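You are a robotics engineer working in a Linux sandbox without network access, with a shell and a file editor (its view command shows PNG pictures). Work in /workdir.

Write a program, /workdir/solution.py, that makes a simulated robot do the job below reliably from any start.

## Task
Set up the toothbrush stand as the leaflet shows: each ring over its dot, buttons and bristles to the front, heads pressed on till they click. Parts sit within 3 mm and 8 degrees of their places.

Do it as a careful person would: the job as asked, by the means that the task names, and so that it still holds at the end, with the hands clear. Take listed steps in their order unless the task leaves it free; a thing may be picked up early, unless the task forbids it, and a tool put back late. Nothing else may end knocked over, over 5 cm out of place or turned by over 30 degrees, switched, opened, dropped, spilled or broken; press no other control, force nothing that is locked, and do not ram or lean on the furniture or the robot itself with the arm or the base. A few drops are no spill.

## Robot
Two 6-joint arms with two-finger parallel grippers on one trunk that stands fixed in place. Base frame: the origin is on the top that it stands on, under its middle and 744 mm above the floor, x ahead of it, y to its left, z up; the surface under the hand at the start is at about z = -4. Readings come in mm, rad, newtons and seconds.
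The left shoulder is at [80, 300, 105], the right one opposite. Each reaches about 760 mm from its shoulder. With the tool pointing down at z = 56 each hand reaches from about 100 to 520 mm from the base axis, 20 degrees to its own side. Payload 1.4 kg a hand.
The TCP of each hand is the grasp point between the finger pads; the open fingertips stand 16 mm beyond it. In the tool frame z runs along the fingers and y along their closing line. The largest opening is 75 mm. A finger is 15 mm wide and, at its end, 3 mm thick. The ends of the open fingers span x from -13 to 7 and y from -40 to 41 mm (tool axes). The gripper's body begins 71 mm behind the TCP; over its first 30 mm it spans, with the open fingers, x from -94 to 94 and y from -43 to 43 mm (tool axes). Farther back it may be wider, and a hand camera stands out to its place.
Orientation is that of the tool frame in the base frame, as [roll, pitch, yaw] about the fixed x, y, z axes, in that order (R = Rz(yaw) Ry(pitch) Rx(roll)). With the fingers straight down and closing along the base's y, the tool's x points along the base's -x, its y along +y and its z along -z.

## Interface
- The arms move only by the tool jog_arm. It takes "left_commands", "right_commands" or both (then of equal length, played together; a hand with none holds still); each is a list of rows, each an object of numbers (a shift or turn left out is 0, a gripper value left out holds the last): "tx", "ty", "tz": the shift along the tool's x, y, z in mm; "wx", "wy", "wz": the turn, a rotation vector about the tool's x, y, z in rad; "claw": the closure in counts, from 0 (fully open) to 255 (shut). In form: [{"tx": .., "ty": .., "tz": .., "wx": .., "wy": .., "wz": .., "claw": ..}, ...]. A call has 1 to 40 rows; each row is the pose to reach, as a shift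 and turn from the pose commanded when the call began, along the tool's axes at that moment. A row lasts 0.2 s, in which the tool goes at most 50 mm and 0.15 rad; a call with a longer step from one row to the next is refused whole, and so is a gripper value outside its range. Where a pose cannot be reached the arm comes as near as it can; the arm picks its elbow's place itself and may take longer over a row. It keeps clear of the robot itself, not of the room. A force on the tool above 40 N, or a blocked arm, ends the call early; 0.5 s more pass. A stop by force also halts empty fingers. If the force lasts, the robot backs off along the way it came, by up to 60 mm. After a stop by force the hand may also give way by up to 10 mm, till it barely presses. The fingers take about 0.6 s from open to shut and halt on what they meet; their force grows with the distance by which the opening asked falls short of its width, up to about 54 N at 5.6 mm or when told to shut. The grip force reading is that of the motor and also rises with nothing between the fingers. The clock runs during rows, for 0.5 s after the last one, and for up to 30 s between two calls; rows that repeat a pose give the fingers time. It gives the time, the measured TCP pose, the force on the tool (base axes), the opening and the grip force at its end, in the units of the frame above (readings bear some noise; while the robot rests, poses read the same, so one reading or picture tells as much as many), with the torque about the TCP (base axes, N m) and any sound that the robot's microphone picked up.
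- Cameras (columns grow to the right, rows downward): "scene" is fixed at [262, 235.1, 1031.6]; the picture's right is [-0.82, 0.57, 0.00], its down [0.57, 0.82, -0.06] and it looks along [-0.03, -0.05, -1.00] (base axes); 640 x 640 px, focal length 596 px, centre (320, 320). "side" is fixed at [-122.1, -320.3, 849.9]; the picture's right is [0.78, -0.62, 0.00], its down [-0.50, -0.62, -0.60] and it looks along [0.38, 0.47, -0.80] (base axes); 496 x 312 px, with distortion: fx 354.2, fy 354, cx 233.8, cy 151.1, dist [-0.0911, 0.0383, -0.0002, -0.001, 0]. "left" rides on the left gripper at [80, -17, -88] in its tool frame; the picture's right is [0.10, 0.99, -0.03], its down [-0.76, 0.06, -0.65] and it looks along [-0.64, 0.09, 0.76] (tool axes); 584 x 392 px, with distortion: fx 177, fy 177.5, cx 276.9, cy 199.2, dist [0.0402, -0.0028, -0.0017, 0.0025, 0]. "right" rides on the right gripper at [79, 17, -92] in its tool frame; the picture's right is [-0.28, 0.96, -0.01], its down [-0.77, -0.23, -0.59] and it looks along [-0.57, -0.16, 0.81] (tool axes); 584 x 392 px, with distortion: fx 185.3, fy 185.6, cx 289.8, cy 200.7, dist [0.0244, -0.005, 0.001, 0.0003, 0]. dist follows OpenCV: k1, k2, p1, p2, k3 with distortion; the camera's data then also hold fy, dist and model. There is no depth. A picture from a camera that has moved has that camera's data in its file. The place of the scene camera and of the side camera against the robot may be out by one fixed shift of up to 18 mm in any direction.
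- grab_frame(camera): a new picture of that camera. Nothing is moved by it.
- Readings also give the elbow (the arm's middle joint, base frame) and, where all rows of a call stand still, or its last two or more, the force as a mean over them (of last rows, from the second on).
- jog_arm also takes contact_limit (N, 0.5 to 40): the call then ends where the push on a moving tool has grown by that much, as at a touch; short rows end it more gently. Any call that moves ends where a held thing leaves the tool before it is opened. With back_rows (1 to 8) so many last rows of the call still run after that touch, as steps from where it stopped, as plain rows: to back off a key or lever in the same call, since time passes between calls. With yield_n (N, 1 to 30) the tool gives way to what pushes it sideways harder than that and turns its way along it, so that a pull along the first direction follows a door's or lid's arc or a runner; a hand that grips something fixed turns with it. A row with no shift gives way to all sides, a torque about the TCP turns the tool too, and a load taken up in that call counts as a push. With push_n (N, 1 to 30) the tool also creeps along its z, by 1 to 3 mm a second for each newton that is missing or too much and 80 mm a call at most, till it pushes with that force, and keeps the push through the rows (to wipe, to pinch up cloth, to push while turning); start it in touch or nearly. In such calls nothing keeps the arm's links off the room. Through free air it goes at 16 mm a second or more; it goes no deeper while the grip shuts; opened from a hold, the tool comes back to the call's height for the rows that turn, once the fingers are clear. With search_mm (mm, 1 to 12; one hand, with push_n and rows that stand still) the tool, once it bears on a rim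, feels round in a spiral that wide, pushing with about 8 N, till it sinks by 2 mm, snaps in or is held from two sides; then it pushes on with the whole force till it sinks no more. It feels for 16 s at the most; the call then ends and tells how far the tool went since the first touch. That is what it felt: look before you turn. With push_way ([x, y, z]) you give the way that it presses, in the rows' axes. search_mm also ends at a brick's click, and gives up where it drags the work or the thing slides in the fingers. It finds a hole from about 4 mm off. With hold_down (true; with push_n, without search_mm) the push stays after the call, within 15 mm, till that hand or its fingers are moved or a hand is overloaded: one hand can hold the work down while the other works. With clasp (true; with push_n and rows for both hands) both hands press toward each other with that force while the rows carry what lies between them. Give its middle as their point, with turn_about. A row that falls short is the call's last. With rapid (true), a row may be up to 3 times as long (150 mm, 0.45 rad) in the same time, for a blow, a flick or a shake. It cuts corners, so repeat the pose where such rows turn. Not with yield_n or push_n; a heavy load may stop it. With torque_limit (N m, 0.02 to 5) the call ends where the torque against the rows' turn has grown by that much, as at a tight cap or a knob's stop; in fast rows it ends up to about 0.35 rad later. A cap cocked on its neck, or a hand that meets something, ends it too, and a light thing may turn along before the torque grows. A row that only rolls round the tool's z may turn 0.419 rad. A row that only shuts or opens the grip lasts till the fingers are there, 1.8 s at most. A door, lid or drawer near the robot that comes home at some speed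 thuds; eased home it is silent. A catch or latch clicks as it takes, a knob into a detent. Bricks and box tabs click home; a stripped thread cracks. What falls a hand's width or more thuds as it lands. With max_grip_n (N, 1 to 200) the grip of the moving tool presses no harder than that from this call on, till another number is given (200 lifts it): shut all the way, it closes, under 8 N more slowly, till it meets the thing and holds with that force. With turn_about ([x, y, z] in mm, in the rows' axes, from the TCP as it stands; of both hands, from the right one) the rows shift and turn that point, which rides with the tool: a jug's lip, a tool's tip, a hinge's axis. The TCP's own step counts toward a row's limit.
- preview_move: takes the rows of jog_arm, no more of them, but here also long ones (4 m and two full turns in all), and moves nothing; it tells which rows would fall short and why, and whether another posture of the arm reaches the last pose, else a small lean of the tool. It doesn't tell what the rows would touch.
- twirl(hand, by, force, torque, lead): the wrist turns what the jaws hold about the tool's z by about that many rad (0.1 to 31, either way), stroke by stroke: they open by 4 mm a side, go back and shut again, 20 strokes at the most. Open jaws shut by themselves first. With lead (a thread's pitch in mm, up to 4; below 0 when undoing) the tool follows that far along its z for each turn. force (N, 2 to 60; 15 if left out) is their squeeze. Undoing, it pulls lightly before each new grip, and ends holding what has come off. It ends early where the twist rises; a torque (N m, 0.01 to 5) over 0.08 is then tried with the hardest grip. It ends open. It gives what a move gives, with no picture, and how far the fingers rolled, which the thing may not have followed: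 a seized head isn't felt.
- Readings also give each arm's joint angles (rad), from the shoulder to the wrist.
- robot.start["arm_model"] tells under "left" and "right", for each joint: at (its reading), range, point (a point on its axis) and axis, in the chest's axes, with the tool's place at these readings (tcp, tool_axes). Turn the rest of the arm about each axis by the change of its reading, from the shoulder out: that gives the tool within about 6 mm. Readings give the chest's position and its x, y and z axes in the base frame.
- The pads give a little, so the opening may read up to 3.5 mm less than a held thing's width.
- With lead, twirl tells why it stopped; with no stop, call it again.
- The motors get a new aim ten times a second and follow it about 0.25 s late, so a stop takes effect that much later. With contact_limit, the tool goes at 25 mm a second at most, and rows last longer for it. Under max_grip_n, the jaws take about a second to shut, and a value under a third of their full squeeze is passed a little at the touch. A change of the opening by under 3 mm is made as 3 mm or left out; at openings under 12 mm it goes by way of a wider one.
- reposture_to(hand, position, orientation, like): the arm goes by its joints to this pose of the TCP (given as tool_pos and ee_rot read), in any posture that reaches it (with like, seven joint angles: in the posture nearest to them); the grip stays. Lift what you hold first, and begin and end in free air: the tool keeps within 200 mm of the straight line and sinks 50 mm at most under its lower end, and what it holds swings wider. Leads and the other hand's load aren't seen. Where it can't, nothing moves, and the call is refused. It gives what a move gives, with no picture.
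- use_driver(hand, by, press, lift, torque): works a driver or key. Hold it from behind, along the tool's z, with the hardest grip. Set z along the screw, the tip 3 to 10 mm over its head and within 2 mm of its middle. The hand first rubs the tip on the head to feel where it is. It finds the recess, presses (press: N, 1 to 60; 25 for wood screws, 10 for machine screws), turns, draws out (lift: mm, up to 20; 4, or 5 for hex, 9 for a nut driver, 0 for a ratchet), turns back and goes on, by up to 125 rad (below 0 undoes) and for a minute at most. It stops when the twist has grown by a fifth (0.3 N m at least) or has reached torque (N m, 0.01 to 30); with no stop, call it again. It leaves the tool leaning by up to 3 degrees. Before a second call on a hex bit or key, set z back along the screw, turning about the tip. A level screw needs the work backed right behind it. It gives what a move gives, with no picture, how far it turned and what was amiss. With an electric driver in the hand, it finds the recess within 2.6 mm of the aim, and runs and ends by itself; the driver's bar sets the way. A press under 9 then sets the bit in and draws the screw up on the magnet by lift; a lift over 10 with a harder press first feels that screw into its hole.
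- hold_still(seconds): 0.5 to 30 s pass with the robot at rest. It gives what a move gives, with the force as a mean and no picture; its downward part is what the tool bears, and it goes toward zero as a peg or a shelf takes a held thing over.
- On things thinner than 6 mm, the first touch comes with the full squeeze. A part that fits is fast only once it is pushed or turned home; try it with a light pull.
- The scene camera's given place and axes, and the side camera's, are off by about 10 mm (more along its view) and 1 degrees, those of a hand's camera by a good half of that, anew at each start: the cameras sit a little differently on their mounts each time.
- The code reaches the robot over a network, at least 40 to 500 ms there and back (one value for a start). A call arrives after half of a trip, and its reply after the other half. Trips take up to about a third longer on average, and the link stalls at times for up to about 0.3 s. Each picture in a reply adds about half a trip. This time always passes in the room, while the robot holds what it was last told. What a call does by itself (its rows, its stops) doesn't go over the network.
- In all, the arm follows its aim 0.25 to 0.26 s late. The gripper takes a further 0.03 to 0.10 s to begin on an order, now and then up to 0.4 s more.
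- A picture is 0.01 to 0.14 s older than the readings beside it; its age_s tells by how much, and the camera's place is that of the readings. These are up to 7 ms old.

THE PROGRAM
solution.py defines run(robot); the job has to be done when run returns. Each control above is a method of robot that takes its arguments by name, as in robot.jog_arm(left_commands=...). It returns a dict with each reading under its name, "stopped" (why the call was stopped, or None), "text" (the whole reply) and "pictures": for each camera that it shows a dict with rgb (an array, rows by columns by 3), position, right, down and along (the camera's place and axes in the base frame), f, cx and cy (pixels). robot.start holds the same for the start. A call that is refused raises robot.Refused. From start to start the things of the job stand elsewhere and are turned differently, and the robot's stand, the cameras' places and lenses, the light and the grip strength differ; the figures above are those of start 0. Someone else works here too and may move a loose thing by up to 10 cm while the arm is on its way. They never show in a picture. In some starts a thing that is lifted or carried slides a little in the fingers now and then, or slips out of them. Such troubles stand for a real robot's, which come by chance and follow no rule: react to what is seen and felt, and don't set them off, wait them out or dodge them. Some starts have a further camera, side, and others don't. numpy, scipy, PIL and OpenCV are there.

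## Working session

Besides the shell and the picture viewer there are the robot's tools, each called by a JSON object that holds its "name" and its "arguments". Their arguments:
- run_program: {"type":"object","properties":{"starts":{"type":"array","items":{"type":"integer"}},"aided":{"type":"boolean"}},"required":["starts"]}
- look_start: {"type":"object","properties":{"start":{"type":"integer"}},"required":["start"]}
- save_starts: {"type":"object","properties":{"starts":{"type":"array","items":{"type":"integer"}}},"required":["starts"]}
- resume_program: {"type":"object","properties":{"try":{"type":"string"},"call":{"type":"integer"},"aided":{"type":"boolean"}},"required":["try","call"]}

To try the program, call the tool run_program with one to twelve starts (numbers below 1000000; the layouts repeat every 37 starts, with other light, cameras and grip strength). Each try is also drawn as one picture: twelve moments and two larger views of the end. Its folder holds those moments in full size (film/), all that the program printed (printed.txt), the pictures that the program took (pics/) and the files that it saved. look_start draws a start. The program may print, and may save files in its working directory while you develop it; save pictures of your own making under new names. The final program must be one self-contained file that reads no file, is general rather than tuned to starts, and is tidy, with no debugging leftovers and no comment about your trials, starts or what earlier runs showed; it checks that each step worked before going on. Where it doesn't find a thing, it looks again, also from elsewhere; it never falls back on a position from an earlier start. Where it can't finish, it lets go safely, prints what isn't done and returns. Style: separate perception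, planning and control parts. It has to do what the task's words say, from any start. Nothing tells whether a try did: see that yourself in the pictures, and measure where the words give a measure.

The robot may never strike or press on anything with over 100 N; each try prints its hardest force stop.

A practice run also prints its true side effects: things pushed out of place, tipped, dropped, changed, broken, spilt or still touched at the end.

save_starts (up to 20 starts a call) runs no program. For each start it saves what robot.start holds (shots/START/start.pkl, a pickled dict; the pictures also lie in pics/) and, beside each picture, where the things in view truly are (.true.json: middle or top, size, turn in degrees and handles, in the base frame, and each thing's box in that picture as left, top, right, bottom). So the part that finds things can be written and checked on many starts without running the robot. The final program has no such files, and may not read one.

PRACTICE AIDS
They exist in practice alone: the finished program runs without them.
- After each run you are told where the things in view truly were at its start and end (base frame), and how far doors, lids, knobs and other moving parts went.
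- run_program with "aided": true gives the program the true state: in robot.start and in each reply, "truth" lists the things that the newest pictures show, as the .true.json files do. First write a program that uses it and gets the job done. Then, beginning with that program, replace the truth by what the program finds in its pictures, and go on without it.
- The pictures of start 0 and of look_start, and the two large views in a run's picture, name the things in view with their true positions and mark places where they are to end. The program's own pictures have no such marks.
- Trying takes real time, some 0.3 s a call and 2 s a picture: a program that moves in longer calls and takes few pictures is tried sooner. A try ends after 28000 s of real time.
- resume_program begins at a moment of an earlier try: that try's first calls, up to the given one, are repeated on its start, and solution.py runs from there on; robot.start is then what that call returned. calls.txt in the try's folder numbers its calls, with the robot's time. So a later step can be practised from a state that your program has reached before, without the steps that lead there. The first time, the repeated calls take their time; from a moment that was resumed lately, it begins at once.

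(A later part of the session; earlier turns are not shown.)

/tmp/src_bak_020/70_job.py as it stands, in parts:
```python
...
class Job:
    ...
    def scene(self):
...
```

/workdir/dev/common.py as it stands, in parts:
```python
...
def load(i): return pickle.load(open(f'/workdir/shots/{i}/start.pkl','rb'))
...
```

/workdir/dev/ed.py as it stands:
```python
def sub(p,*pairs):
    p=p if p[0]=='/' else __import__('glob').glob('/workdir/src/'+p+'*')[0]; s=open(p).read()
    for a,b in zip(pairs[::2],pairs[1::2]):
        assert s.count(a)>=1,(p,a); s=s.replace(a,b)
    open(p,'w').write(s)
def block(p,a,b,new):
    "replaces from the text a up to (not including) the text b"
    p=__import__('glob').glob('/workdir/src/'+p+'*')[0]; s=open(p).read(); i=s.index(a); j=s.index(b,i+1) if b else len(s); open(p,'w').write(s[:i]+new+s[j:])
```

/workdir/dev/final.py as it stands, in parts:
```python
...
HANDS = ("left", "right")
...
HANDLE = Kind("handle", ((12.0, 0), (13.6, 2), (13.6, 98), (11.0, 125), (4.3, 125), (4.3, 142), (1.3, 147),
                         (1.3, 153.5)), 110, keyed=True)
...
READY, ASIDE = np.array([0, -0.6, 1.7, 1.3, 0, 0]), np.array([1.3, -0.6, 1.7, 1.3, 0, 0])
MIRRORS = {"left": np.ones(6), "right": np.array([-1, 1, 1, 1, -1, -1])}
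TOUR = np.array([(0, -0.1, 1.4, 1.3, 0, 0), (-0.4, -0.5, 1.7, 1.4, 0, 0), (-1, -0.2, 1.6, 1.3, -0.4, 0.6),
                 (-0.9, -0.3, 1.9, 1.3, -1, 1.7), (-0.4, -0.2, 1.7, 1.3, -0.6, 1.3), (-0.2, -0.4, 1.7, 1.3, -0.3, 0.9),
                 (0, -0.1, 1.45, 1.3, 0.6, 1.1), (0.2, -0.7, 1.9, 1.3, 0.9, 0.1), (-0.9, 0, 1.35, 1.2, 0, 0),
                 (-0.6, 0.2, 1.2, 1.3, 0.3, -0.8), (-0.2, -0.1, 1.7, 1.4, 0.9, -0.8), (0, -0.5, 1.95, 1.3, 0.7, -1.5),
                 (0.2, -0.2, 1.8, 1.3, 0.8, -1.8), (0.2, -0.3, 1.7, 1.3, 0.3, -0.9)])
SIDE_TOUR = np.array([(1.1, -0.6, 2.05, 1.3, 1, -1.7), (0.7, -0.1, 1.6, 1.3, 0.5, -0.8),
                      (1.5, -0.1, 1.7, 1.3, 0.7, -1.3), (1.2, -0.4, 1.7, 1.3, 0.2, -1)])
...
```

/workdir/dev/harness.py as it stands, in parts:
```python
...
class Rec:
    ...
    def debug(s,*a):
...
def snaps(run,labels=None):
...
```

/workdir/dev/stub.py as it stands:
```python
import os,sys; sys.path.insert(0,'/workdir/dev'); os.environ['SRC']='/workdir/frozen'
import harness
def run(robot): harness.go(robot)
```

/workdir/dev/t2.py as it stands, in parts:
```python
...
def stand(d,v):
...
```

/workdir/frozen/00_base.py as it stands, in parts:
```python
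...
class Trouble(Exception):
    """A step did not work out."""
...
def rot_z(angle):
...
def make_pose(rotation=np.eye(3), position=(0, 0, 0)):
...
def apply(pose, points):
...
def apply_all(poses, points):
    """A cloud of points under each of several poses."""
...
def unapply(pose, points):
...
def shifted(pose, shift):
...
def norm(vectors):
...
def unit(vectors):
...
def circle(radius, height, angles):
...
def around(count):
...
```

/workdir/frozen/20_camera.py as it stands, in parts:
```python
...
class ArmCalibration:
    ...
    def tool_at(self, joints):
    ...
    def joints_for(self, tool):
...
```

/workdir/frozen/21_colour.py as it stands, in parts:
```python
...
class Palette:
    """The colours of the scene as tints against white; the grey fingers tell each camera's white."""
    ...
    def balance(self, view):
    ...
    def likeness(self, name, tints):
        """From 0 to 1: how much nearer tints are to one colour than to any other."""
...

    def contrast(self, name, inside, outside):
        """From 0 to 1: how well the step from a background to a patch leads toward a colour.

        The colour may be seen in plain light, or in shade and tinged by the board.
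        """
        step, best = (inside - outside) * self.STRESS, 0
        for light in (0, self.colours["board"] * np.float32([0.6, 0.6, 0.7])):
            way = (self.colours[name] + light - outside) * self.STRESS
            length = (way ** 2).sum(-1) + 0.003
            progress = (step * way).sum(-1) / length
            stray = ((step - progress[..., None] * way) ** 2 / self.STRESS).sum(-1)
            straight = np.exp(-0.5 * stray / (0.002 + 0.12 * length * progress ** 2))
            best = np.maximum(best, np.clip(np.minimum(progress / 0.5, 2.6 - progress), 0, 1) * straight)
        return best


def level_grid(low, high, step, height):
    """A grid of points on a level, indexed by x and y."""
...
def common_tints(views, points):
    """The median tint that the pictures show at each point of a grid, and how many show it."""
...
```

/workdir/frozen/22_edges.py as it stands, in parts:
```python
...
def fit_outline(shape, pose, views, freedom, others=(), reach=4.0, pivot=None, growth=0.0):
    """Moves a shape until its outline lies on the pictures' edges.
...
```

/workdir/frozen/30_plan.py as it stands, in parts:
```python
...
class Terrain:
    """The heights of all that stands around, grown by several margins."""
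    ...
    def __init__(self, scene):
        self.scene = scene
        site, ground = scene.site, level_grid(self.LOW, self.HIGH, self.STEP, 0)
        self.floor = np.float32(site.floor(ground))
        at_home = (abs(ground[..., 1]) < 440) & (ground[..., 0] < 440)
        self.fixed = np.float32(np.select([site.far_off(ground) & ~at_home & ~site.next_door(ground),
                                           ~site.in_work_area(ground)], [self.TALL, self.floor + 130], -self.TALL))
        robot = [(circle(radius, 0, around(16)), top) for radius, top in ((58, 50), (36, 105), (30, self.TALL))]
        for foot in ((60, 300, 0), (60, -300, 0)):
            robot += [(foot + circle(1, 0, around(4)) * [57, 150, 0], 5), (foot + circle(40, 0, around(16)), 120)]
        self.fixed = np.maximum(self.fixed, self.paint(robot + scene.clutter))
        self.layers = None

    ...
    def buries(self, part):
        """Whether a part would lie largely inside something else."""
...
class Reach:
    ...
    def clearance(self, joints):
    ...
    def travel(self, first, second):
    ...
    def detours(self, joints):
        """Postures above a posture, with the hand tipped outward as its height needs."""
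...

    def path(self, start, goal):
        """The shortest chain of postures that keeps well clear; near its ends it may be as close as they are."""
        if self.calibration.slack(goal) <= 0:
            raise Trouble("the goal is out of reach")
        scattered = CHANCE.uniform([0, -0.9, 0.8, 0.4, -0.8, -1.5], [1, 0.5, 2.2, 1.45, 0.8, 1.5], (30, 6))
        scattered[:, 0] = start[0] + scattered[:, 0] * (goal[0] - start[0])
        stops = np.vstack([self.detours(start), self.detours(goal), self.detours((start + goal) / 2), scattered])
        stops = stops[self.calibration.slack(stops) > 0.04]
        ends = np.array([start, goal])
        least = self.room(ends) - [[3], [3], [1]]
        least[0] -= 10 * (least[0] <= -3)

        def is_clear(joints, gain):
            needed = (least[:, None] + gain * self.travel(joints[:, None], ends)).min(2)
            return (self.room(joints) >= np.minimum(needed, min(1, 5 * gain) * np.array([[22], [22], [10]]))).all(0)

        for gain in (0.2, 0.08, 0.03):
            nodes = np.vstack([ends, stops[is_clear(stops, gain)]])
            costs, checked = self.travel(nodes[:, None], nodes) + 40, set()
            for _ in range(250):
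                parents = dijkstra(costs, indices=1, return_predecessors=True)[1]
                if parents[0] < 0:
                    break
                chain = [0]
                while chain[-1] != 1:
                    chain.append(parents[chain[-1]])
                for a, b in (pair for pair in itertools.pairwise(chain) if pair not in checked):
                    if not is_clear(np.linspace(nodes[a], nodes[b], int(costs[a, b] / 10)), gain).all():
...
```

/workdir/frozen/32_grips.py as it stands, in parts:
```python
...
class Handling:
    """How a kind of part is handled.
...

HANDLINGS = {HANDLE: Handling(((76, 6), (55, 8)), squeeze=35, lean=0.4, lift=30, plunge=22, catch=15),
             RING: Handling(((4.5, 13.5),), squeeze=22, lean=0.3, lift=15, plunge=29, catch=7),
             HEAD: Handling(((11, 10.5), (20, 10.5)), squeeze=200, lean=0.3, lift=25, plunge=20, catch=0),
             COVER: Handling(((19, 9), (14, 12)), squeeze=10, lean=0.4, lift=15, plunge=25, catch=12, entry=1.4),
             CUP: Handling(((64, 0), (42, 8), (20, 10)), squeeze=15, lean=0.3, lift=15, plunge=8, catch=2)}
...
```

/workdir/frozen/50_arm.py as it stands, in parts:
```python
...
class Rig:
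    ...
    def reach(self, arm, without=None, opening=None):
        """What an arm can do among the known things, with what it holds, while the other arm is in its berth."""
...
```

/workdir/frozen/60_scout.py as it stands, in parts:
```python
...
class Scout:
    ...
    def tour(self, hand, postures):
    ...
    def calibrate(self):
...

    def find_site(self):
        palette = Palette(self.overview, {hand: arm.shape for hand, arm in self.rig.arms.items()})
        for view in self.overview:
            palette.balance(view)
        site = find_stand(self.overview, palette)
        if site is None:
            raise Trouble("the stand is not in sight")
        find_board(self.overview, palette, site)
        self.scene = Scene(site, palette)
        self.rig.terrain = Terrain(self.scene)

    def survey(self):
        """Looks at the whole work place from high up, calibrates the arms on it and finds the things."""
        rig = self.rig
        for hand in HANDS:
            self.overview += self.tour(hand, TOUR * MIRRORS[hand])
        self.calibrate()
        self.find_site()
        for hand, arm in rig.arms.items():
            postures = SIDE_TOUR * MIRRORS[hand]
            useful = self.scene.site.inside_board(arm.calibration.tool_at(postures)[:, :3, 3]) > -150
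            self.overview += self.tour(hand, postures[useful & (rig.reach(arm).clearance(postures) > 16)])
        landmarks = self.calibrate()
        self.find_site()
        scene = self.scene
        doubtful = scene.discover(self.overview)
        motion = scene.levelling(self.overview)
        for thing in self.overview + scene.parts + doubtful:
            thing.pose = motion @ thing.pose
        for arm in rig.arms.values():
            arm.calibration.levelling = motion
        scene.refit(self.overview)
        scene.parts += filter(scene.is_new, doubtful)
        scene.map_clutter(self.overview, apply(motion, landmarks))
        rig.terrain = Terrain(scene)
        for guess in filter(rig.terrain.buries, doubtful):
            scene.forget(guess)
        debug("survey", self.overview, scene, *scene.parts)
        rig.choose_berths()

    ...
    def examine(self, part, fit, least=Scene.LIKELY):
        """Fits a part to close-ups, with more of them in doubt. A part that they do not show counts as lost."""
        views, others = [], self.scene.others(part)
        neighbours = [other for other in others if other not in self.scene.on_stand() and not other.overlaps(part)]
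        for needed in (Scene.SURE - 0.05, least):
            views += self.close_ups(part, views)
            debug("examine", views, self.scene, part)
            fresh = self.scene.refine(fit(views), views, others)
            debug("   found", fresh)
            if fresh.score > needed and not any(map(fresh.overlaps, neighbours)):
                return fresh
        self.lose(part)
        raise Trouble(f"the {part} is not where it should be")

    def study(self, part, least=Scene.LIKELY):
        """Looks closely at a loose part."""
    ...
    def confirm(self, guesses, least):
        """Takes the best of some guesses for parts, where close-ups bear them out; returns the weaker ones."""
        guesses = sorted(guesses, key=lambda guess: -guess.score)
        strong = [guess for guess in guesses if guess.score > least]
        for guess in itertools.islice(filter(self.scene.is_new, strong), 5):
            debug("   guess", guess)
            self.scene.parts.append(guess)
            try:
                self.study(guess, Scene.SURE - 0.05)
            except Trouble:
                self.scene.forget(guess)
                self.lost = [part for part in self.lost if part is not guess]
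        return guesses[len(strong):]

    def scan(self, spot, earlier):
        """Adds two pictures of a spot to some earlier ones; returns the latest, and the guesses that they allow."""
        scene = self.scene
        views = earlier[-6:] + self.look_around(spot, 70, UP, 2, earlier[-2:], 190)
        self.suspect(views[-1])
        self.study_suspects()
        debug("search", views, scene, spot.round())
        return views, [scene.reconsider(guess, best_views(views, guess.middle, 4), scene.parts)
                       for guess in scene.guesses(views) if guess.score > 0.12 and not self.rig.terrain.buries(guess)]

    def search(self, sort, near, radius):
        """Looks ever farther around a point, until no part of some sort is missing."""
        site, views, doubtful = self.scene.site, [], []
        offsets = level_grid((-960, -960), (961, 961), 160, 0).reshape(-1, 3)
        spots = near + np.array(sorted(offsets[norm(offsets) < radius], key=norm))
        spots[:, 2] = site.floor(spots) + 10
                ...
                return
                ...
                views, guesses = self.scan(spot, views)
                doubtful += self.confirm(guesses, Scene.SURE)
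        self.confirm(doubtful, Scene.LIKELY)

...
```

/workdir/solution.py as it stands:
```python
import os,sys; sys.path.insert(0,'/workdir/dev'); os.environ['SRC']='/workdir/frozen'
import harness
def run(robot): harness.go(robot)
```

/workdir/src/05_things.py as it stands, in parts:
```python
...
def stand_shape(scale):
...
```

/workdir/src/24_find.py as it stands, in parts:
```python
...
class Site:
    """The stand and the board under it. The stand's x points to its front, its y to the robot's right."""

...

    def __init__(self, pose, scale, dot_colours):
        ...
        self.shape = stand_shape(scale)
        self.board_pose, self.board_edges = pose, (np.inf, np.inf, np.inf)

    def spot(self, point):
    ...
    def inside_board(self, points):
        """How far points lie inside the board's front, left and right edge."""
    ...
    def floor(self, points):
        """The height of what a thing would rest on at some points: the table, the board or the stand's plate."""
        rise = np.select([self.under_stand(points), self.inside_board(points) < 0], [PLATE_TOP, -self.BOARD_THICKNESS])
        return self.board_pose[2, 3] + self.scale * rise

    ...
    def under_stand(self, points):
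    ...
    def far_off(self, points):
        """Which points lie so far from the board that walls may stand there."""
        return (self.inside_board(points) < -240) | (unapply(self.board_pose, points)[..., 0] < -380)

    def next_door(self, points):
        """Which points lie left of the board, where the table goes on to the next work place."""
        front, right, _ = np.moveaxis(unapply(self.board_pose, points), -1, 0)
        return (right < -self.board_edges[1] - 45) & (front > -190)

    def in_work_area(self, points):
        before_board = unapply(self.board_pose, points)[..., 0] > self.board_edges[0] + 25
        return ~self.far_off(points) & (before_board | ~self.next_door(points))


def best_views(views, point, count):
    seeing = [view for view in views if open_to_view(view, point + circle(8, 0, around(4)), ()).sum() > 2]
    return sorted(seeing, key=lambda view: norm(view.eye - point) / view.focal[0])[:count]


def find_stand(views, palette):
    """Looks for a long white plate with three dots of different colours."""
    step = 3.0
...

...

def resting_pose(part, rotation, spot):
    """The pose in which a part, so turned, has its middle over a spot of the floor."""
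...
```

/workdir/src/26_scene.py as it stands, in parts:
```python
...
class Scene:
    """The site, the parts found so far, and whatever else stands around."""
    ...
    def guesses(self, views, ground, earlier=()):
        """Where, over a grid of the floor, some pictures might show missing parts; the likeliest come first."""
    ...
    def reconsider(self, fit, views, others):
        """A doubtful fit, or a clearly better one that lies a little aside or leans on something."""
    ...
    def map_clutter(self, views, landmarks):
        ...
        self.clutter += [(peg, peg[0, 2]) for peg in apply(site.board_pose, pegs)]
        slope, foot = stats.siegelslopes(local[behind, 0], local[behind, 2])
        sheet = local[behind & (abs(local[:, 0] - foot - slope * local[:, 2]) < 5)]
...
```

View /workdir/pics/a.png

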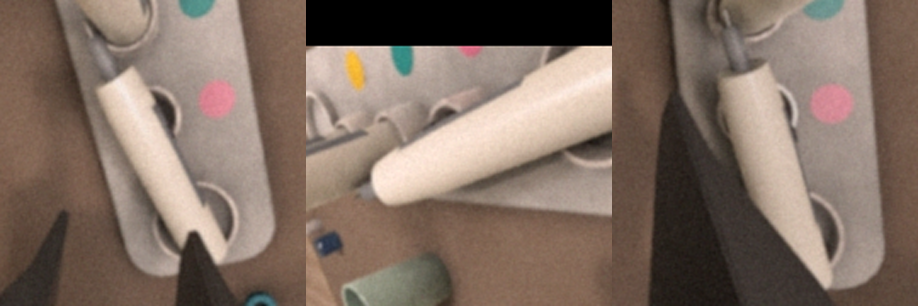

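```bash
cd /workdir/dev && python - <<'E'
from ed import *
# stand finder
block('24','def find_stand(','def resting_pose(','''def find_plates(views, palette):
    """Yields the white patches that have the size of the stand's plate: their middles, directions and scales."""
    grid = level_grid((40, -650), (600, 650), 3, PLATE_TOP)
    tints, counts = common_tints(views, grid)
    for least in (0.5, 0.15, 0.9):
        plates = ndimage.binary_fill_holes((palette.likeness("white", tints) > least) & (counts > 1))
        labels, count = ndimage.label(cv2.morphologyEx(plates.astype(np.uint8), cv2.MORPH_OPEN,
                                                       cv2.getStructuringElement(cv2.MORPH_ELLIPSE, (17, 17))))
        for label in range(1, count + 1):
            centre, sides, angle = cv2.minAreaRect(grid[labels == label, :2].astype(np.float32))
            scale = max(sides) / (2 * (PLATE_CORNER[1] + PLATE[0][0]))
            if 0.8 < scale < 1.25 and 2.3 < max(sides) / min(sides) < 4:
                yield centre, np.radians(angle) + np.pi / 2 * (sides[0] > sides[1]), scale


def find_stand(views, palette):
    """Looks for a long white plate with three dots of different colours."""
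    for centre, front, scale in find_plates(views, palette):
        near = best_views(views, np.r_[centre, PLATE_TOP], 14)
        fits = [fit_outline(stand_shape(scale), make_pose(rot_z(front + flip), np.r_[centre, height]), near,
                            np.diag([8, 8, 8, 0, 0, 0.05]), reach=7, growth=0.05)
                for flip in (0, np.pi) for height in (-6, 2, 10)]
        fit = max(fits, key=lambda fit: fit.support)
        inside, outside = (np.median(common_tints(near, apply(fit.pose, scale * fit.growth * rings))[0], 1)
                           for rings in DOTS[:, None] + circle(np.array([4, 15])[:, None, None], 0, around(8)))
        names = palette.name_dots(inside - outside)
        if names:
            palette.colours.update(zip(names, inside))
            return Site(fit.pose, scale * fit.growth, names)
    return None


def find_board(views, palette, site):
    """Finds the light border of the board around the stand, the dark board next to it, and the floor's colours."""
    distances, edges, insides, outsides = np.arange(0, 300, 1.5), [], [], []
    for direction, start, widths in (((1, 0, 0), 58, (-250, 250)), ((0, -1, 0), 200, (-200, 40)),
                                     ((0, 1, 0), 200, (-40, 200))):
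        lines = ((start + distances)[:, None, None] * np.array(direction)
                 + np.linspace(*widths, 60)[:, None] * np.cross(UP, direction))
        profile = np.median(common_tints(views, apply(site.pose, site.scale * lines))[0], 1)
        rise = (profile[4:] - profile[:-4]) @ [0, -1, 10]
        border = np.argmax(rise > min(0.25, 0.6 * rise.max())) + 3
        edges.append(site.scale * (start + distances[border] + site.BOARD_BORDER))
        insides.append(profile[max(border - 40, 0):border - 2])
        outsides.append(profile[border + 12:border + 28])
        if direction[1] < 0:
            beyond = distances[20 + rise[border + 20:border + 80].argmin()]
            debug("gap", site.scale * (beyond - 2 * site.BOARD_BORDER + 3))
    site.board_edges = tuple(edges)
    palette.colours.update(board=np.median(np.vstack(insides), 0), table=np.median(np.vstack(outsides), 0))


''')
sub('21','''    def contrast(self''','''    def name_dots(self, steps):
        """The colours of the stand's dots, going by the steps in tint from the plate to them; none if they do not fit."""
        def agreement(names):
            usual = np.array([self.USUAL[name] for name in names]) - self.USUAL["white"]
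            return ((steps * unit(usual)).sum(1) / (norm(steps) + 0.08)).min()

        names = max(itertools.permutations(self.DOT_COLOURS), key=agreement)
        return list(names) if agreement(names) > 0.5 else None

    def contrast(self''')
E
cat > t85.py <<'E'
from harness import *
import lib
lib.debug=lambda *a:print(*a,end=' ')
for run in '021_start20 024_start0 024_start1 024_start3 024_start5 024_start6 026_start2 026_start4 026_start56 026_start7 026_start9'.split():
    for l,n,V,S,p,T in snaps(run,'survey'): break
    s=find_stand(V,S.palette); find_board(V,S.palette,s); print(run,round(s.scale,3),s.dot_colours,np.round(s.board_edges))
V,pal=pickle.load(open('/tmp/fs.pkl','rb')); s=find_stand(V,pal); find_board(V,pal,s); print(s.scale,s.dot_colours,np.round(s.board_edges))
E
python t85.py
```

```text
gap 48.264910562497796 021_start20 0.995 ['pink', 'teal', 'yellow'] [102. 361. 361.]
gap 48.432745461514344 024_start0 0.999 ['pink', 'teal', 'yellow'] [100. 360. 360.]
gap 62.58654081423617 024_start1 0.963 ['pink', 'teal', 'yellow'] [ 97. 348. 348.]
gap 52.36510821842715 024_start3 0.988 ['pink', 'teal', 'yellow'] [101. 357. 357.]
gap 58.40076560897635 024_start5 0.965 ['pink', 'teal', 'yellow'] [ 98. 350. 348.]
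gap 72.11899693184249 024_start6 0.937 ['pink', 'teal', 'yellow'] [ 96. 338. 337.]
gap 65.0943912515312 026_start2 0.957 ['pink', 'teal', 'yellow'] [ 98. 344. 344.]
gap 76.86031627619485 026_start4 0.926 ['pink', 'teal', 'yellow'] [ 94. 334. 334.]
gap 61.174440969522415 026_start56 0.963 ['pink', 'teal', 'yellow'] [ 98. 348. 348.]
gap 52.34827373336465 026_start7 0.988 ['pink', 'teal', 'yellow'] [ 99. 357. 357.]
gap 69.73912529193575 026_start9 0.942 ['pink', 'teal', 'yellow'] [ 96. 340. 340.]
gap 66.20338708096385 0.952566720589408 ['pink', 'teal', 'yellow'] [ 97. 344. 344.]
```

```bash
cd /workdir/dev && python - <<'E'
from ed import *
sub('24','''            beyond = distances[20 + rise[border + 20:border + 80].argmin()]
            debug("gap", site.scale * (beyond - 2 * site.BOARD_BORDER + 3))
''','''            site.gap = site.scale * (distances[22 + rise[border + 20:border + 80].argmin()] - 2 * site.BOARD_BORDER)
''','''        self.board_pose, self.board_edges = pose, (np.inf, np.inf, np.inf)
''','''        self.board_pose, self.board_edges, self.gap = pose, (np.inf, np.inf, np.inf), 0.0
''','''"""The stand and the board under it. The stand's x points to its front, its y to the robot's right."""''','''"""The stand, the board under it, and the gap from that to the board of the next work place on its left.

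    The stand's x points to its front, its y to the robot's right.
    """''','''        """The height of what a thing would rest on at some points: the table, the board or the stand's plate."""
        rise = np.select([self.under_stand(points), self.inside_board(points) < 0], [PLATE_TOP, -self.BOARD_THICKNESS])
''','''        """The height of what a thing would rest on at some points: the table, a board or the stand's plate."""
        off_board = np.maximum(self.inside_board(points), self.next_door(points)) < 0
        rise = np.select([self.under_stand(points), off_board], [PLATE_TOP, -self.BOARD_THICKNESS])
''')
block('24','    def next_door(','def best_views(','''    def next_door(self, points):
        """How far points lie inside the board of the next work place."""
        front, right, _ = np.moveaxis(unapply(self.board_pose, points), -1, 0)
        return np.minimum(-right - self.board_edges[1] - self.gap, self.board_edges[0] + 15 - front)

    def in_work_area(self, points):
        return ~self.far_off(points) & (self.next_door(points) < 15)

    def unknown_heights(self, points):
        """How high things may stand outside the work area: next door they are low at the edge and tall at the back."""
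        depth, behind = self.next_door(points), -190 - unapply(self.board_pose, points)[..., 0]
        return np.select([depth > 0, self.far_off(points)], [np.minimum(2.2 * depth, 125) + 3 * np.maximum(behind, 0), 130],
                         -np.inf)


''')
sub('30','''        self.fixed = np.float32(np.select([site.far_off(ground) & ~at_home & ~site.next_door(ground),
                                           ~site.in_work_area(ground)], [self.TALL, self.floor + 130], -self.TALL))
''','''        walls = site.far_off(ground) & ~at_home & (site.next_door(ground) < -300)
        self.fixed = np.float32(np.where(walls, self.TALL, self.floor + site.unknown_heights(ground)))
''')
E
grep -n "next_door\|far_off\|in_work_area" ../src/*.py | grep -v "^../src/24"
```

```text
../src/26_scene.py:166:                        for point in landmarks[raised & ~site.in_work_area(landmarks) & ~behind]]
../src/30_plan.py:30:        walls = site.far_off(ground) & ~at_home & (site.next_door(ground) < -300)
../src/60_scout.py:202:        spots = spots[site.in_work_area(spots) & (spots[:, 0] > -60) & (spots[:, 0] < 620)]
```

```bash
cd /workdir/dev && python - <<'E'
from ed import *
sub('24','''        """Which points lie so far from the board that walls may stand there."""
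        return (self.inside_board(points) < -240) | (unapply(self.board_pose, points)[..., 0] < -380)
''','''        return (self.inside_board(points) < -240) | (unapply(self.board_pose, points)[..., 0] < -380)

    def walled(self, points):
        """At which points walls may stand: far off the board, save on the left, where the table goes on."""
        front, right, _ = np.moveaxis(unapply(self.board_pose, points), -1, 0)
        return self.far_off(points) & ((right > -self.board_edges[1]) | (front < -380))
''','''        return np.select([depth > 0, self.far_off(points)], [np.minimum(2.2 * depth, 125) + 3 * np.maximum(behind, 0), 130],
                         -np.inf)
''','''        next_door = np.minimum(2.2 * depth, 125) + 3 * np.maximum(behind, 0)
        return np.select([depth > 0, self.far_off(points)], [next_door, 130], -np.inf)
''')
sub('30','''        walls = site.far_off(ground) & ~at_home & (site.next_door(ground) < -300)
''','''        walls = site.walled(ground) & ~at_home
''','''    def path(self, start, goal):
        """The shortest chain of postures that keeps well clear; near its ends it may be as close as they are."""
''','''    def sidesteps(self, joints):
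        """Postures all around a posture, and hardly higher."""
        steps = circle(np.array([[60], [140]]), 10, around(8)).reshape(-1, 3)
        return self.calibration.joints_for(shifted(self.calibration.tool_at(joints), steps))

    def edge_costs(self, nodes):
        """The costs of going between postures; a load is best carried low."""
        costs = self.travel(nodes[:, None], nodes) + 40
        if self.load is None:
            return costs
        heights = apply_all(self.calibration.tool_at(nodes), self.load)[..., 2].min(1).clip(0)
        return costs * (1 + (heights[:, None] + heights) / 120)

    def path(self, start, goal):
        """The cheapest chain of postures that keeps well clear; near its ends it may be as close as they are."""
''','''        stops = np.vstack([self.detours(start), self.detours(goal), self.detours((start + goal) / 2), scattered])
''','''        stops = np.vstack([*map(self.detours, (start, goal, (start + goal) / 2)), *map(self.sidesteps, (start, goal)),
                           scattered])
''','''self.travel(nodes[:, None], nodes) + 40, set()
            for _ in range(250):''','''self.edge_costs(nodes), set()
            for _ in range(700):''')
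sub('32','''{HANDLE: Handling(((76, 6), (55, 8)), squeeze''','''{HANDLE: Handling(((76, 6), (55, 8), (65, 14)), squeeze''',
'''HEAD: Handling(((11, 10.5), (20, 10.5)), ''','''HEAD: Handling(((11, 10.5), (20, 10.5), (14, 14)), ''',
'''COVER: Handling(((19, 9), (14, 12)), squeeze=10, lean=0.4, lift=15, plunge=25, catch=12, entry=1.4),''','''COVER: Handling(((19, 9), (14, 12), (15, 14.5)), squeeze=10, lean=0.4, lift=15, plunge=25, catch=12,
                             entry=1.4),''')
sub('60','''        return views, [scene.reconsider(guess, best_views(views, guess.middle, 4), scene.parts)
                       for guess in scene.guesses(views) if guess.score > 0.12 and not self.rig.terrain.buries(guess)]
''','''        guesses = scene.guesses(views, level_grid(spot[:2] - 150, spot[:2] + 150, 2.5, 0), self.overview)
        return views, [scene.reconsider(guess, best_views(views, guess.middle, 4), scene.parts)
                       for guess in guesses if guess.score > 0.12 and not self.rig.terrain.buries(guess)]
''','''self.confirm(guesses, Scene.SURE)
        self.confirm(doubtful, Scene.LIKELY)''','''self.confirm(guesses, Scene.SURE + 0.12)
        self.confirm(doubtful, Scene.LIKELY + 0.1)''','''self.study(guess, Scene.SURE - 0.05)''','''self.study(guess, Scene.SURE)''',
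'''for needed in (Scene.SURE - 0.05, least):''','''for needed in (max(Scene.SURE - 0.05, least), least):''')
block('60','    def find_site(','        landmarks = self.calibrate()','''    def find_site(self):
        """Starts the scene afresh if the overview shows the stand."""
        palette = Palette(self.overview, {hand: arm.shape for hand, arm in self.rig.arms.items()})
        for view in self.overview:
            palette.balance(view)
        site = find_stand(self.overview, palette)
        if site:
            find_board(self.overview, palette, site)
            self.scene = Scene(site, palette)
            self.rig.terrain = Terrain(self.scene)

    def survey(self):
        """Looks at the whole work place from high up, calibrates the arms on it and finds the things."""
        rig = self.rig
        for spread in (1.0, 0.8, 0.6):
            for hand in HANDS:
                self.overview += self.tour(hand, (READY + spread * (TOUR - READY)) * MIRRORS[hand])
            self.calibrate()
            self.find_site()
            if self.scene:
                break
        else:
            raise Trouble("the stand is not in sight")
        for hand, arm in rig.arms.items():
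            postures = SIDE_TOUR * MIRRORS[hand]
            useful = self.scene.site.inside_board(arm.calibration.tool_at(postures)[:, :3, 3]) > -150
            self.overview += self.tour(hand, postures[useful & (rig.reach(arm).clearance(postures) > 16)])
''')
sub('26','''        slope, foot = stats.siegelslopes''','''        slope, foot = stats.siegelslopes''')
E
python build.py; cat t46.py; cat lib.py | head -40
```

```text
unused ['force']
undefined []
lines 2685 long [1232]
from harness import *
lib.debug=lambda *a:None
class A: pass
for r in SURV[int(sys.argv[1])::2]:
    t0=time.time(); V,cal,sh,S,T=pscene(r); o=''; free=list(S.parts)
    rig=Rig.__new__(Rig); rig.arms={}; rig.held=None; rig.terrain=Terrain(S); rig.berths={h:READY for h in HANDS}; rig.park=lambda:None
    for h in HANDS:
        a=rig.arms[h]=Arm.__new__(Arm); a.hand=h; a.calibration=cal[h]; a.shape=sh[h]; a.reading={h+'_gripper_width':30}
    rig.choose_berths(); o=str([rig.berths[h][0].round(1).item() for h in HANDS])
    def plan(p,pl):
        RR={h:rig.reach(a,p) for h,a in rig.arms.items()}
        return plan_transfer(p,S.site.spot(pl.spot),RR,lambda h,q:RR[h].room(np.array(q))[2].min()>-17,[])
    for pl in leaflet_places(S.site,S.parts):
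        best=[(plan(p,pl),p) for p in free if pl.takes(p)]
        x,p=min(best,key=lambda a:a[0].cost if a[0] else np.inf); o+=' |'+p.kind.name[:2]
        for _ in range(4):
            if not x: o+=f' NONE{p.middle.round()}'; break
            o+=' %s%.0f'%(x.hand[0].upper(),x.cost)
            if x.to_seat: break
            p.pose=x.goal; o+=f' rest{p.middle.round()}'+'LY'*bool(p.lying); x=plan(p,pl)
        free.remove(p); p.pose=S.site.spot(pl.spot)
    print(r[-2:],o,'%.0fs'%(time.time()-t0),flush=True)
"dev: loads all src parts into one namespace"
import glob,sys,os
sys.path.insert(0,'/workdir/dev')
from common import *
np.set_printoptions(precision=2,suppress=True,linewidth=170)
def debug(*a,**k): print(*a)
for _f in sorted(glob.glob(os.environ.get('SRC','/workdir/src')+'/*.py')): exec(compile(open(_f).read(),_f,'exec'))
View.colours=lambda self,p:self.sample(self.rgb.astype(np.float32),p); View.doubt=.6
def rd(r,h): return make_pose(Rotation.from_euler('xyz',r[h+'_ee_rot']).as_matrix(),r[h+'_tool_pos'])
def oldviews(run):
    s=load(int(run.split('start')[1])); cal={}
    for h in HANDS: cal[h]=ArmCalibration(Kinematics(s,h),invert(rd(s,h))@View(h,s['pictures'][h]).pose)
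    V=[]
    for e in runpics(run):
        if e['cam'] not in HANDS: continue
        v=View(e['cam'],e['pic']); k=cal[v.name].kinematics; q=k.solve(v.pose@invert(cal[v.name].stated_mount))
        v.posture=Posture(q,k.solve(e['cmd'])-q); v.width=e['state'][v.name+'_gripper_width']; V.append(v)
    for h in HANDS:
        m=np.percentile([v.rgb.mean(2) for v in V if v.name==h],60,axis=0)<85
        for v in V:
            if v.name==h: v.blocked=m
    return V,cal
from scipy.optimize import least_squares
def calviews(run):
    V,cal=oldviews(run); P,vals,X=pickle.load(open(f'/workdir/dev/cal_{run}.pkl','rb'))
    for v,p in zip(V,P): v.pose=p; v.blocked=ndimage.binary_dilation(v.blocked,iterations=4)
    for h in HANDS: cal[h].values=vals[h]
    return V,cal,X
def dimfit(model,x0,views,reaches=(6,4,3,2,1.5,1.5,1.2),sig=None):
    "model(dict,view)->points,tangents,visible"
    names=list(x0); x=np.array([x0[n] for n in names],float); xs=x.copy(); sg=np.array([(sig or {}).get(n,30) for n in names])
    for reach in reaches:
        ob=[]
        for v in views:
            p,t,vis=model(dict(zip(names,x)),v); e,a,w=find_edges(v,p,t,reach); ob.append((v,e,a,np.sqrt(w*vis)))
        f=lambda x:np.concatenate([(((v.project(model(dict(zip(names,x)),v)[0])-e)*a).sum(1)*w)[w>0] for v,e,a,w in ob]+[np.repeat((x-xs)/sg/10,100)])
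        r=least_squares(f,x,loss='cauchy',f_scale=reach/4,max_nfev=10); x=r.x
    print('med',np.median(abs(r.fun[:-100*len(x)])),len(r.fun)-100*len(x),{n:round(float(a),2) for n,a in zip(names,x)})
    return dict(zip(names,x))
def overlay(v,pts,size=500,pad=8,extra=()):
```

```bash
cd /workdir && ls && wc -l src/*.py && ls dev | head -120 | tr '\n' ' ' && cat dev/harness.py && cat dev/freeze.sh && cat dev/t46.py
```

```text
dev
frozen
pics
runs
shots
solution.py
src
start0
   207 src/00_base.py
   155 src/05_things.py
    87 src/10_robot_shape.py
   267 src/20_camera.py
    86 src/21_colour.py
    88 src/22_edges.py
   362 src/24_find.py
   183 src/26_scene.py
   200 src/30_plan.py
   264 src/32_grips.py
   265 src/50_arm.py
   231 src/60_scout.py
   179 src/65_porter.py
   134 src/70_job.py
  2708 total
__pycache__ ba.py ba_005_start0.pkl ba_005_start2.pkl build.py cache cal_005_start0.pkl cal_005_start2.pkl collect.py cols.pkl common.py ed.py exp1.py final.py fiterr.py fits.pkl freeze.sh geo0.py harness.py kin.py lib.py o0.txt o1.txt probe.py probe2.py show.py stub.py t1.py t10.py t11.py t12.py t13.py t14.py t15.py t16.py t17.py t18.py t19.py t2.py t20.py t21.py t22.py t23.py t24.py t25.py t26.py t27.py t28.py t29.py t3.py t30.py t31.py t32.py t33.py t34.py t35.py t36.py t37.py t38.py t39.py t4.py t40.py t41.py t42.py t43.py t44.py t45.py t46.py t47.py t48.py t49.py t5.py t50.py t51.py t52.py t53.py t54.py t55.py t56.py t57.py t58.py t59.py t6.py t60.py t61.py t62.py t63.py t64.py t65.py t66.py t67.py t68.py t69.py t7.py t70.py t71.py t72.py t73.py t74.py t75.py t76.py t77.py t78.py t79.py t8.py t80.py t81.py t82.py t83.py t84.py t85.py t9.py tr2.py trace.py "dev: records a try (replies + snapshots), compares with the truth, and can replay the first calls of an earlier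 try"
import os; os.environ.setdefault('OMP_NUM_THREADS','1'); os.environ.setdefault('OPENBLAS_NUM_THREADS','1')
import sys,time,traceback,resource; sys.path.insert(0,'/workdir/dev')
import lib; from lib import *
cv2.setNumThreads(1)
def stream(f):
    f=open(f,'rb')
    while True:
        try: yield pickle.load(f)
        except (EOFError,pickle.UnpicklingError): return
LIMIT=850
class Done(BaseException): pass
class Rec:
    def __init__(s,robot,old=None,upto=0,out='.'):
        s.r=robot; s.old=stream(f'/workdir/runs/{old}/calls.pkl') if old else None; s.upto=upto; s.n=0; s.f=open(out+'/calls.pkl','wb'); s.log=open(out+'/log.txt','w',buffering=1); s.snap=open(out+'/snaps.pkl','wb')
        s.start=next(s.old) if old else dict(robot.start); pickle.dump(s.start,s.f); s.Refused=robot.Refused if robot else type('Refused',(Exception,),{}); s.truth=s.start.get('truth',[]); s.all={}; lib.debug=s.debug
        s.said=0
        def say(*a):
            s.said+=1; s.debug('PRINT',*map(str,a))
            if s.said<7 or a[0][0] in 'NT': print(f'[{s.n}]',str(a[0])[:130])
        lib.print=say
    def __getattr__(s,name):
        def call(**k):
            if s.n<s.upto:
                try: n,k0,r=next(s.old)
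                except StopIteration: raise Done()
                if n!=name or not same(k,k0): s.debug('DIVERGED',n,name); print('DIVERGED at',s.n,n,name); raise Done()
            elif s.r is None or s.n>LIMIT or os.path.exists("/tmp/stop"): raise Done()
            elif s.pending and name=='jog_arm': r=s.inject(k)
            else: r=dict(getattr(s.r,name)(**k))
            s.n+=1; pickle.dump((name,k,r),s.f); s.f.flush(); s.truth=r.get('truth') or []
            if s.n<90:
                for t in s.truth: s.all[t['name'],tuple(t['centre'])]=t
            if r.get('heard') or r.get('stopped'): s.debug('HEARD',str(r.get('heard')),str(r.get('stopped')))
            return r
        return call
    pending=False; drops=0; rng=None
    def inject(s,k):
        s.pending=False; key=[x for x in k if x.endswith('_commands')][0]; rows=k[key]; i=int(s.rng.integers(0,max(len(rows)-4,1)))
        wide=float(np.clip((76-s.width-12)/.3,0,255)); rows=rows[:i]+[dict(x,claw=wide) for x in rows[i:i+3]]
        s.r.jog_arm(**{key:rows}); r=dict(s.r.jog_arm(**{key:[dict(claw=255)]*3})); r['stopped']='INJECTED drop'; return r
    def debug(s,*a):
        if a[0]=='gripped': s.width=a[1]
        if a[0]=='lifted' and s.drops:
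            s.rng=s.rng or np.random.default_rng(int(abs(s.start['left_tool_pos'][0])*10)); s.pending=s.rng.random()<s.drops
        V=[x for x in a if isinstance(x,list) and x and isinstance(x[0],View)]; S=[x for x in a if isinstance(x,Scene)]; P=[x for x in a if isinstance(x,Part)]
        T=list(s.all.values()) if a[0]=='survey' else s.truth
        if V and S:
            lean=lambda p:replace(p,shape=None); site=copy.copy(S[0].site); site.shape=None
            pickle.dump(dict(label=a[0],n=s.n,views=[{k:(np.packbits(x) if k=='blocked' else x) for k,x in v.__dict__.items() if k not in('levels','tints')} for v in V[0]],site=site,palette=S[0].palette,parts=[lean(p) for p in S[0].parts],
                clutter=S[0].clutter if a[0] in('survey','search') else None,part=lean(P[0]) if P else None,index=next((i for i,p in enumerate(S[0].parts) if P and p is P[0]),None),truth=T),s.snap); s.snap.flush()
        s.log.write(f'{s.n} '+' '.join(('\n    ' if len(P)>3 else '')+versus(x,T) if isinstance(x,Part) else '%.2f'%x if isinstance(x,(float,np.floating)) else str(x) for x in a if not isinstance(x,Scene) and not any(x is v for v in V))+'\n')
def same(a,b):
    if isinstance(a,dict): return a.keys()==b.keys() and all(same(a[k],b[k]) for k in a)
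    if isinstance(a,list): return len(a)==len(b) and all(same(x,y) for x,y in zip(a,b))
    return abs(a-b)<.02 if isinstance(a,float) else a==b
def nearest(p,T):
    c=[t for t in T if t['name'].endswith(p.kind.name)]
    return min(c,key=lambda t:norm(p.middle-t['centre'])) if c else None
def versus(p,T):
    t=nearest(p,T); o='%s %s y%.0f t%.0f s%.2f'%(p,p.middle.round().astype(int),np.degrees(heading(p.pose[:3,0])),np.degrees(np.arccos(np.clip(p.pose[2,2],-1,1))),p.score)
    if t: o+=' {d%s'%(p.middle-t['centre']).round(1)+(' dy%.0f'%np.degrees(wrap(heading(p.pose[:3,0])-np.radians(t['yaw']-90))) if p.kind.keyed else '')+' t%s}'%t['tilt']
    return o
def snaps(run,labels=None):
    for e in stream(f'/workdir/runs/{run}/snaps.pkl'):
        if labels and not e['label'].startswith(labels): continue
        V=[]
        for d in e['views']:
            v=View.__new__(View); v.__dict__.update(d); v.blocked=np.unpackbits(v.blocked)[:v.rgb.size//3].reshape(v.rgb.shape[:2])>0; e['palette'].balance(v); V.append(v)
        site=e['site']; site.shape=stand_shape(site.scale); S=Scene(site,e['palette']); S.parts=e['parts']; S.clutter=e['clutter']
        for p in S.parts+[e['part']]*(e['part'] is not None): p.shape=part_shape(p.kind,site.scale)
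        yield e['label'],e['n'],V,S,(S.parts[e['index']] if e['index'] is not None else e['part']),e['truth']
def go(robot,old=None,upto=0,out='.',drops=0,limit=1300):
    global LIMIT; LIMIT=limit
    R=Rec(robot,old,upto,out); R.drops=drops; t0=time.time()
    try: lib.run(R)
    except Done: pass
    except Exception: print(''.join(traceback.format_exc().splitlines(True)[-7:])); R.log.write(traceback.format_exc())
    print('calls',R.n,'cpu %.0f real %.0f mem %d'%(time.process_time(),time.time()-t0,resource.getrusage(0).ru_maxrss//1024))
if __name__=='__main__':
    os.makedirs('/tmp/replay',exist_ok=True); go(None,sys.argv[1],int(sys.argv[2]) if len(sys.argv)>2 else 10**6,'/tmp/replay')
cd /workdir; rm -rf frozen /tmp/stop; cp -r src frozen; cp dev/stub.py solution.py; [ -n "$1" ] && sed -i "s/go(robot)/go(robot,$1)/" solution.py; cat solution.py | tail -1
from harness import *
lib.debug=lambda *a:None
class A: pass
for r in SURV[int(sys.argv[1])::2]:
    t0=time.time(); V,cal,sh,S,T=pscene(r); o=''; free=list(S.parts)
    rig=Rig.__new__(Rig); rig.arms={}; rig.held=None; rig.terrain=Terrain(S); rig.berths={h:READY for h in HANDS}; rig.park=lambda:None
    for h in HANDS:
        a=rig.arms[h]=Arm.__new__(Arm); a.hand=h; a.calibration=cal[h]; a.shape=sh[h]; a.reading={h+'_gripper_width':30}
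    rig.choose_berths(); o=str([rig.berths[h][0].round(1).item() for h in HANDS])
    def plan(p,pl):
        RR={h:rig.reach(a,p) for h,a in rig.arms.items()}
        return plan_transfer(p,S.site.spot(pl.spot),RR,lambda h,q:RR[h].room(np.array(q))[2].min()>-17,[])
    for pl in leaflet_places(S.site,S.parts):
        best=[(plan(p,pl),p) for p in free if pl.takes(p)]
        x,p=min(best,key=lambda a:a[0].cost if a[0] else np.inf); o+=' |'+p.kind.name[:2]
        for _ in range(4):
            if not x: o+=f' NONE{p.middle.round()}'; break
            o+=' %s%.0f'%(x.hand[0].upper(),x.cost)
            if x.to_seat: break
            p.pose=x.goal; o+=f' rest{p.middle.round()}'+'LY'*bool(p.lying); x=plan(p,pl)
        free.remove(p); p.pose=S.site.spot(pl.spot)
    print(r[-2:],o,'%.0fs'%(time.time()-t0),flush=True)
```

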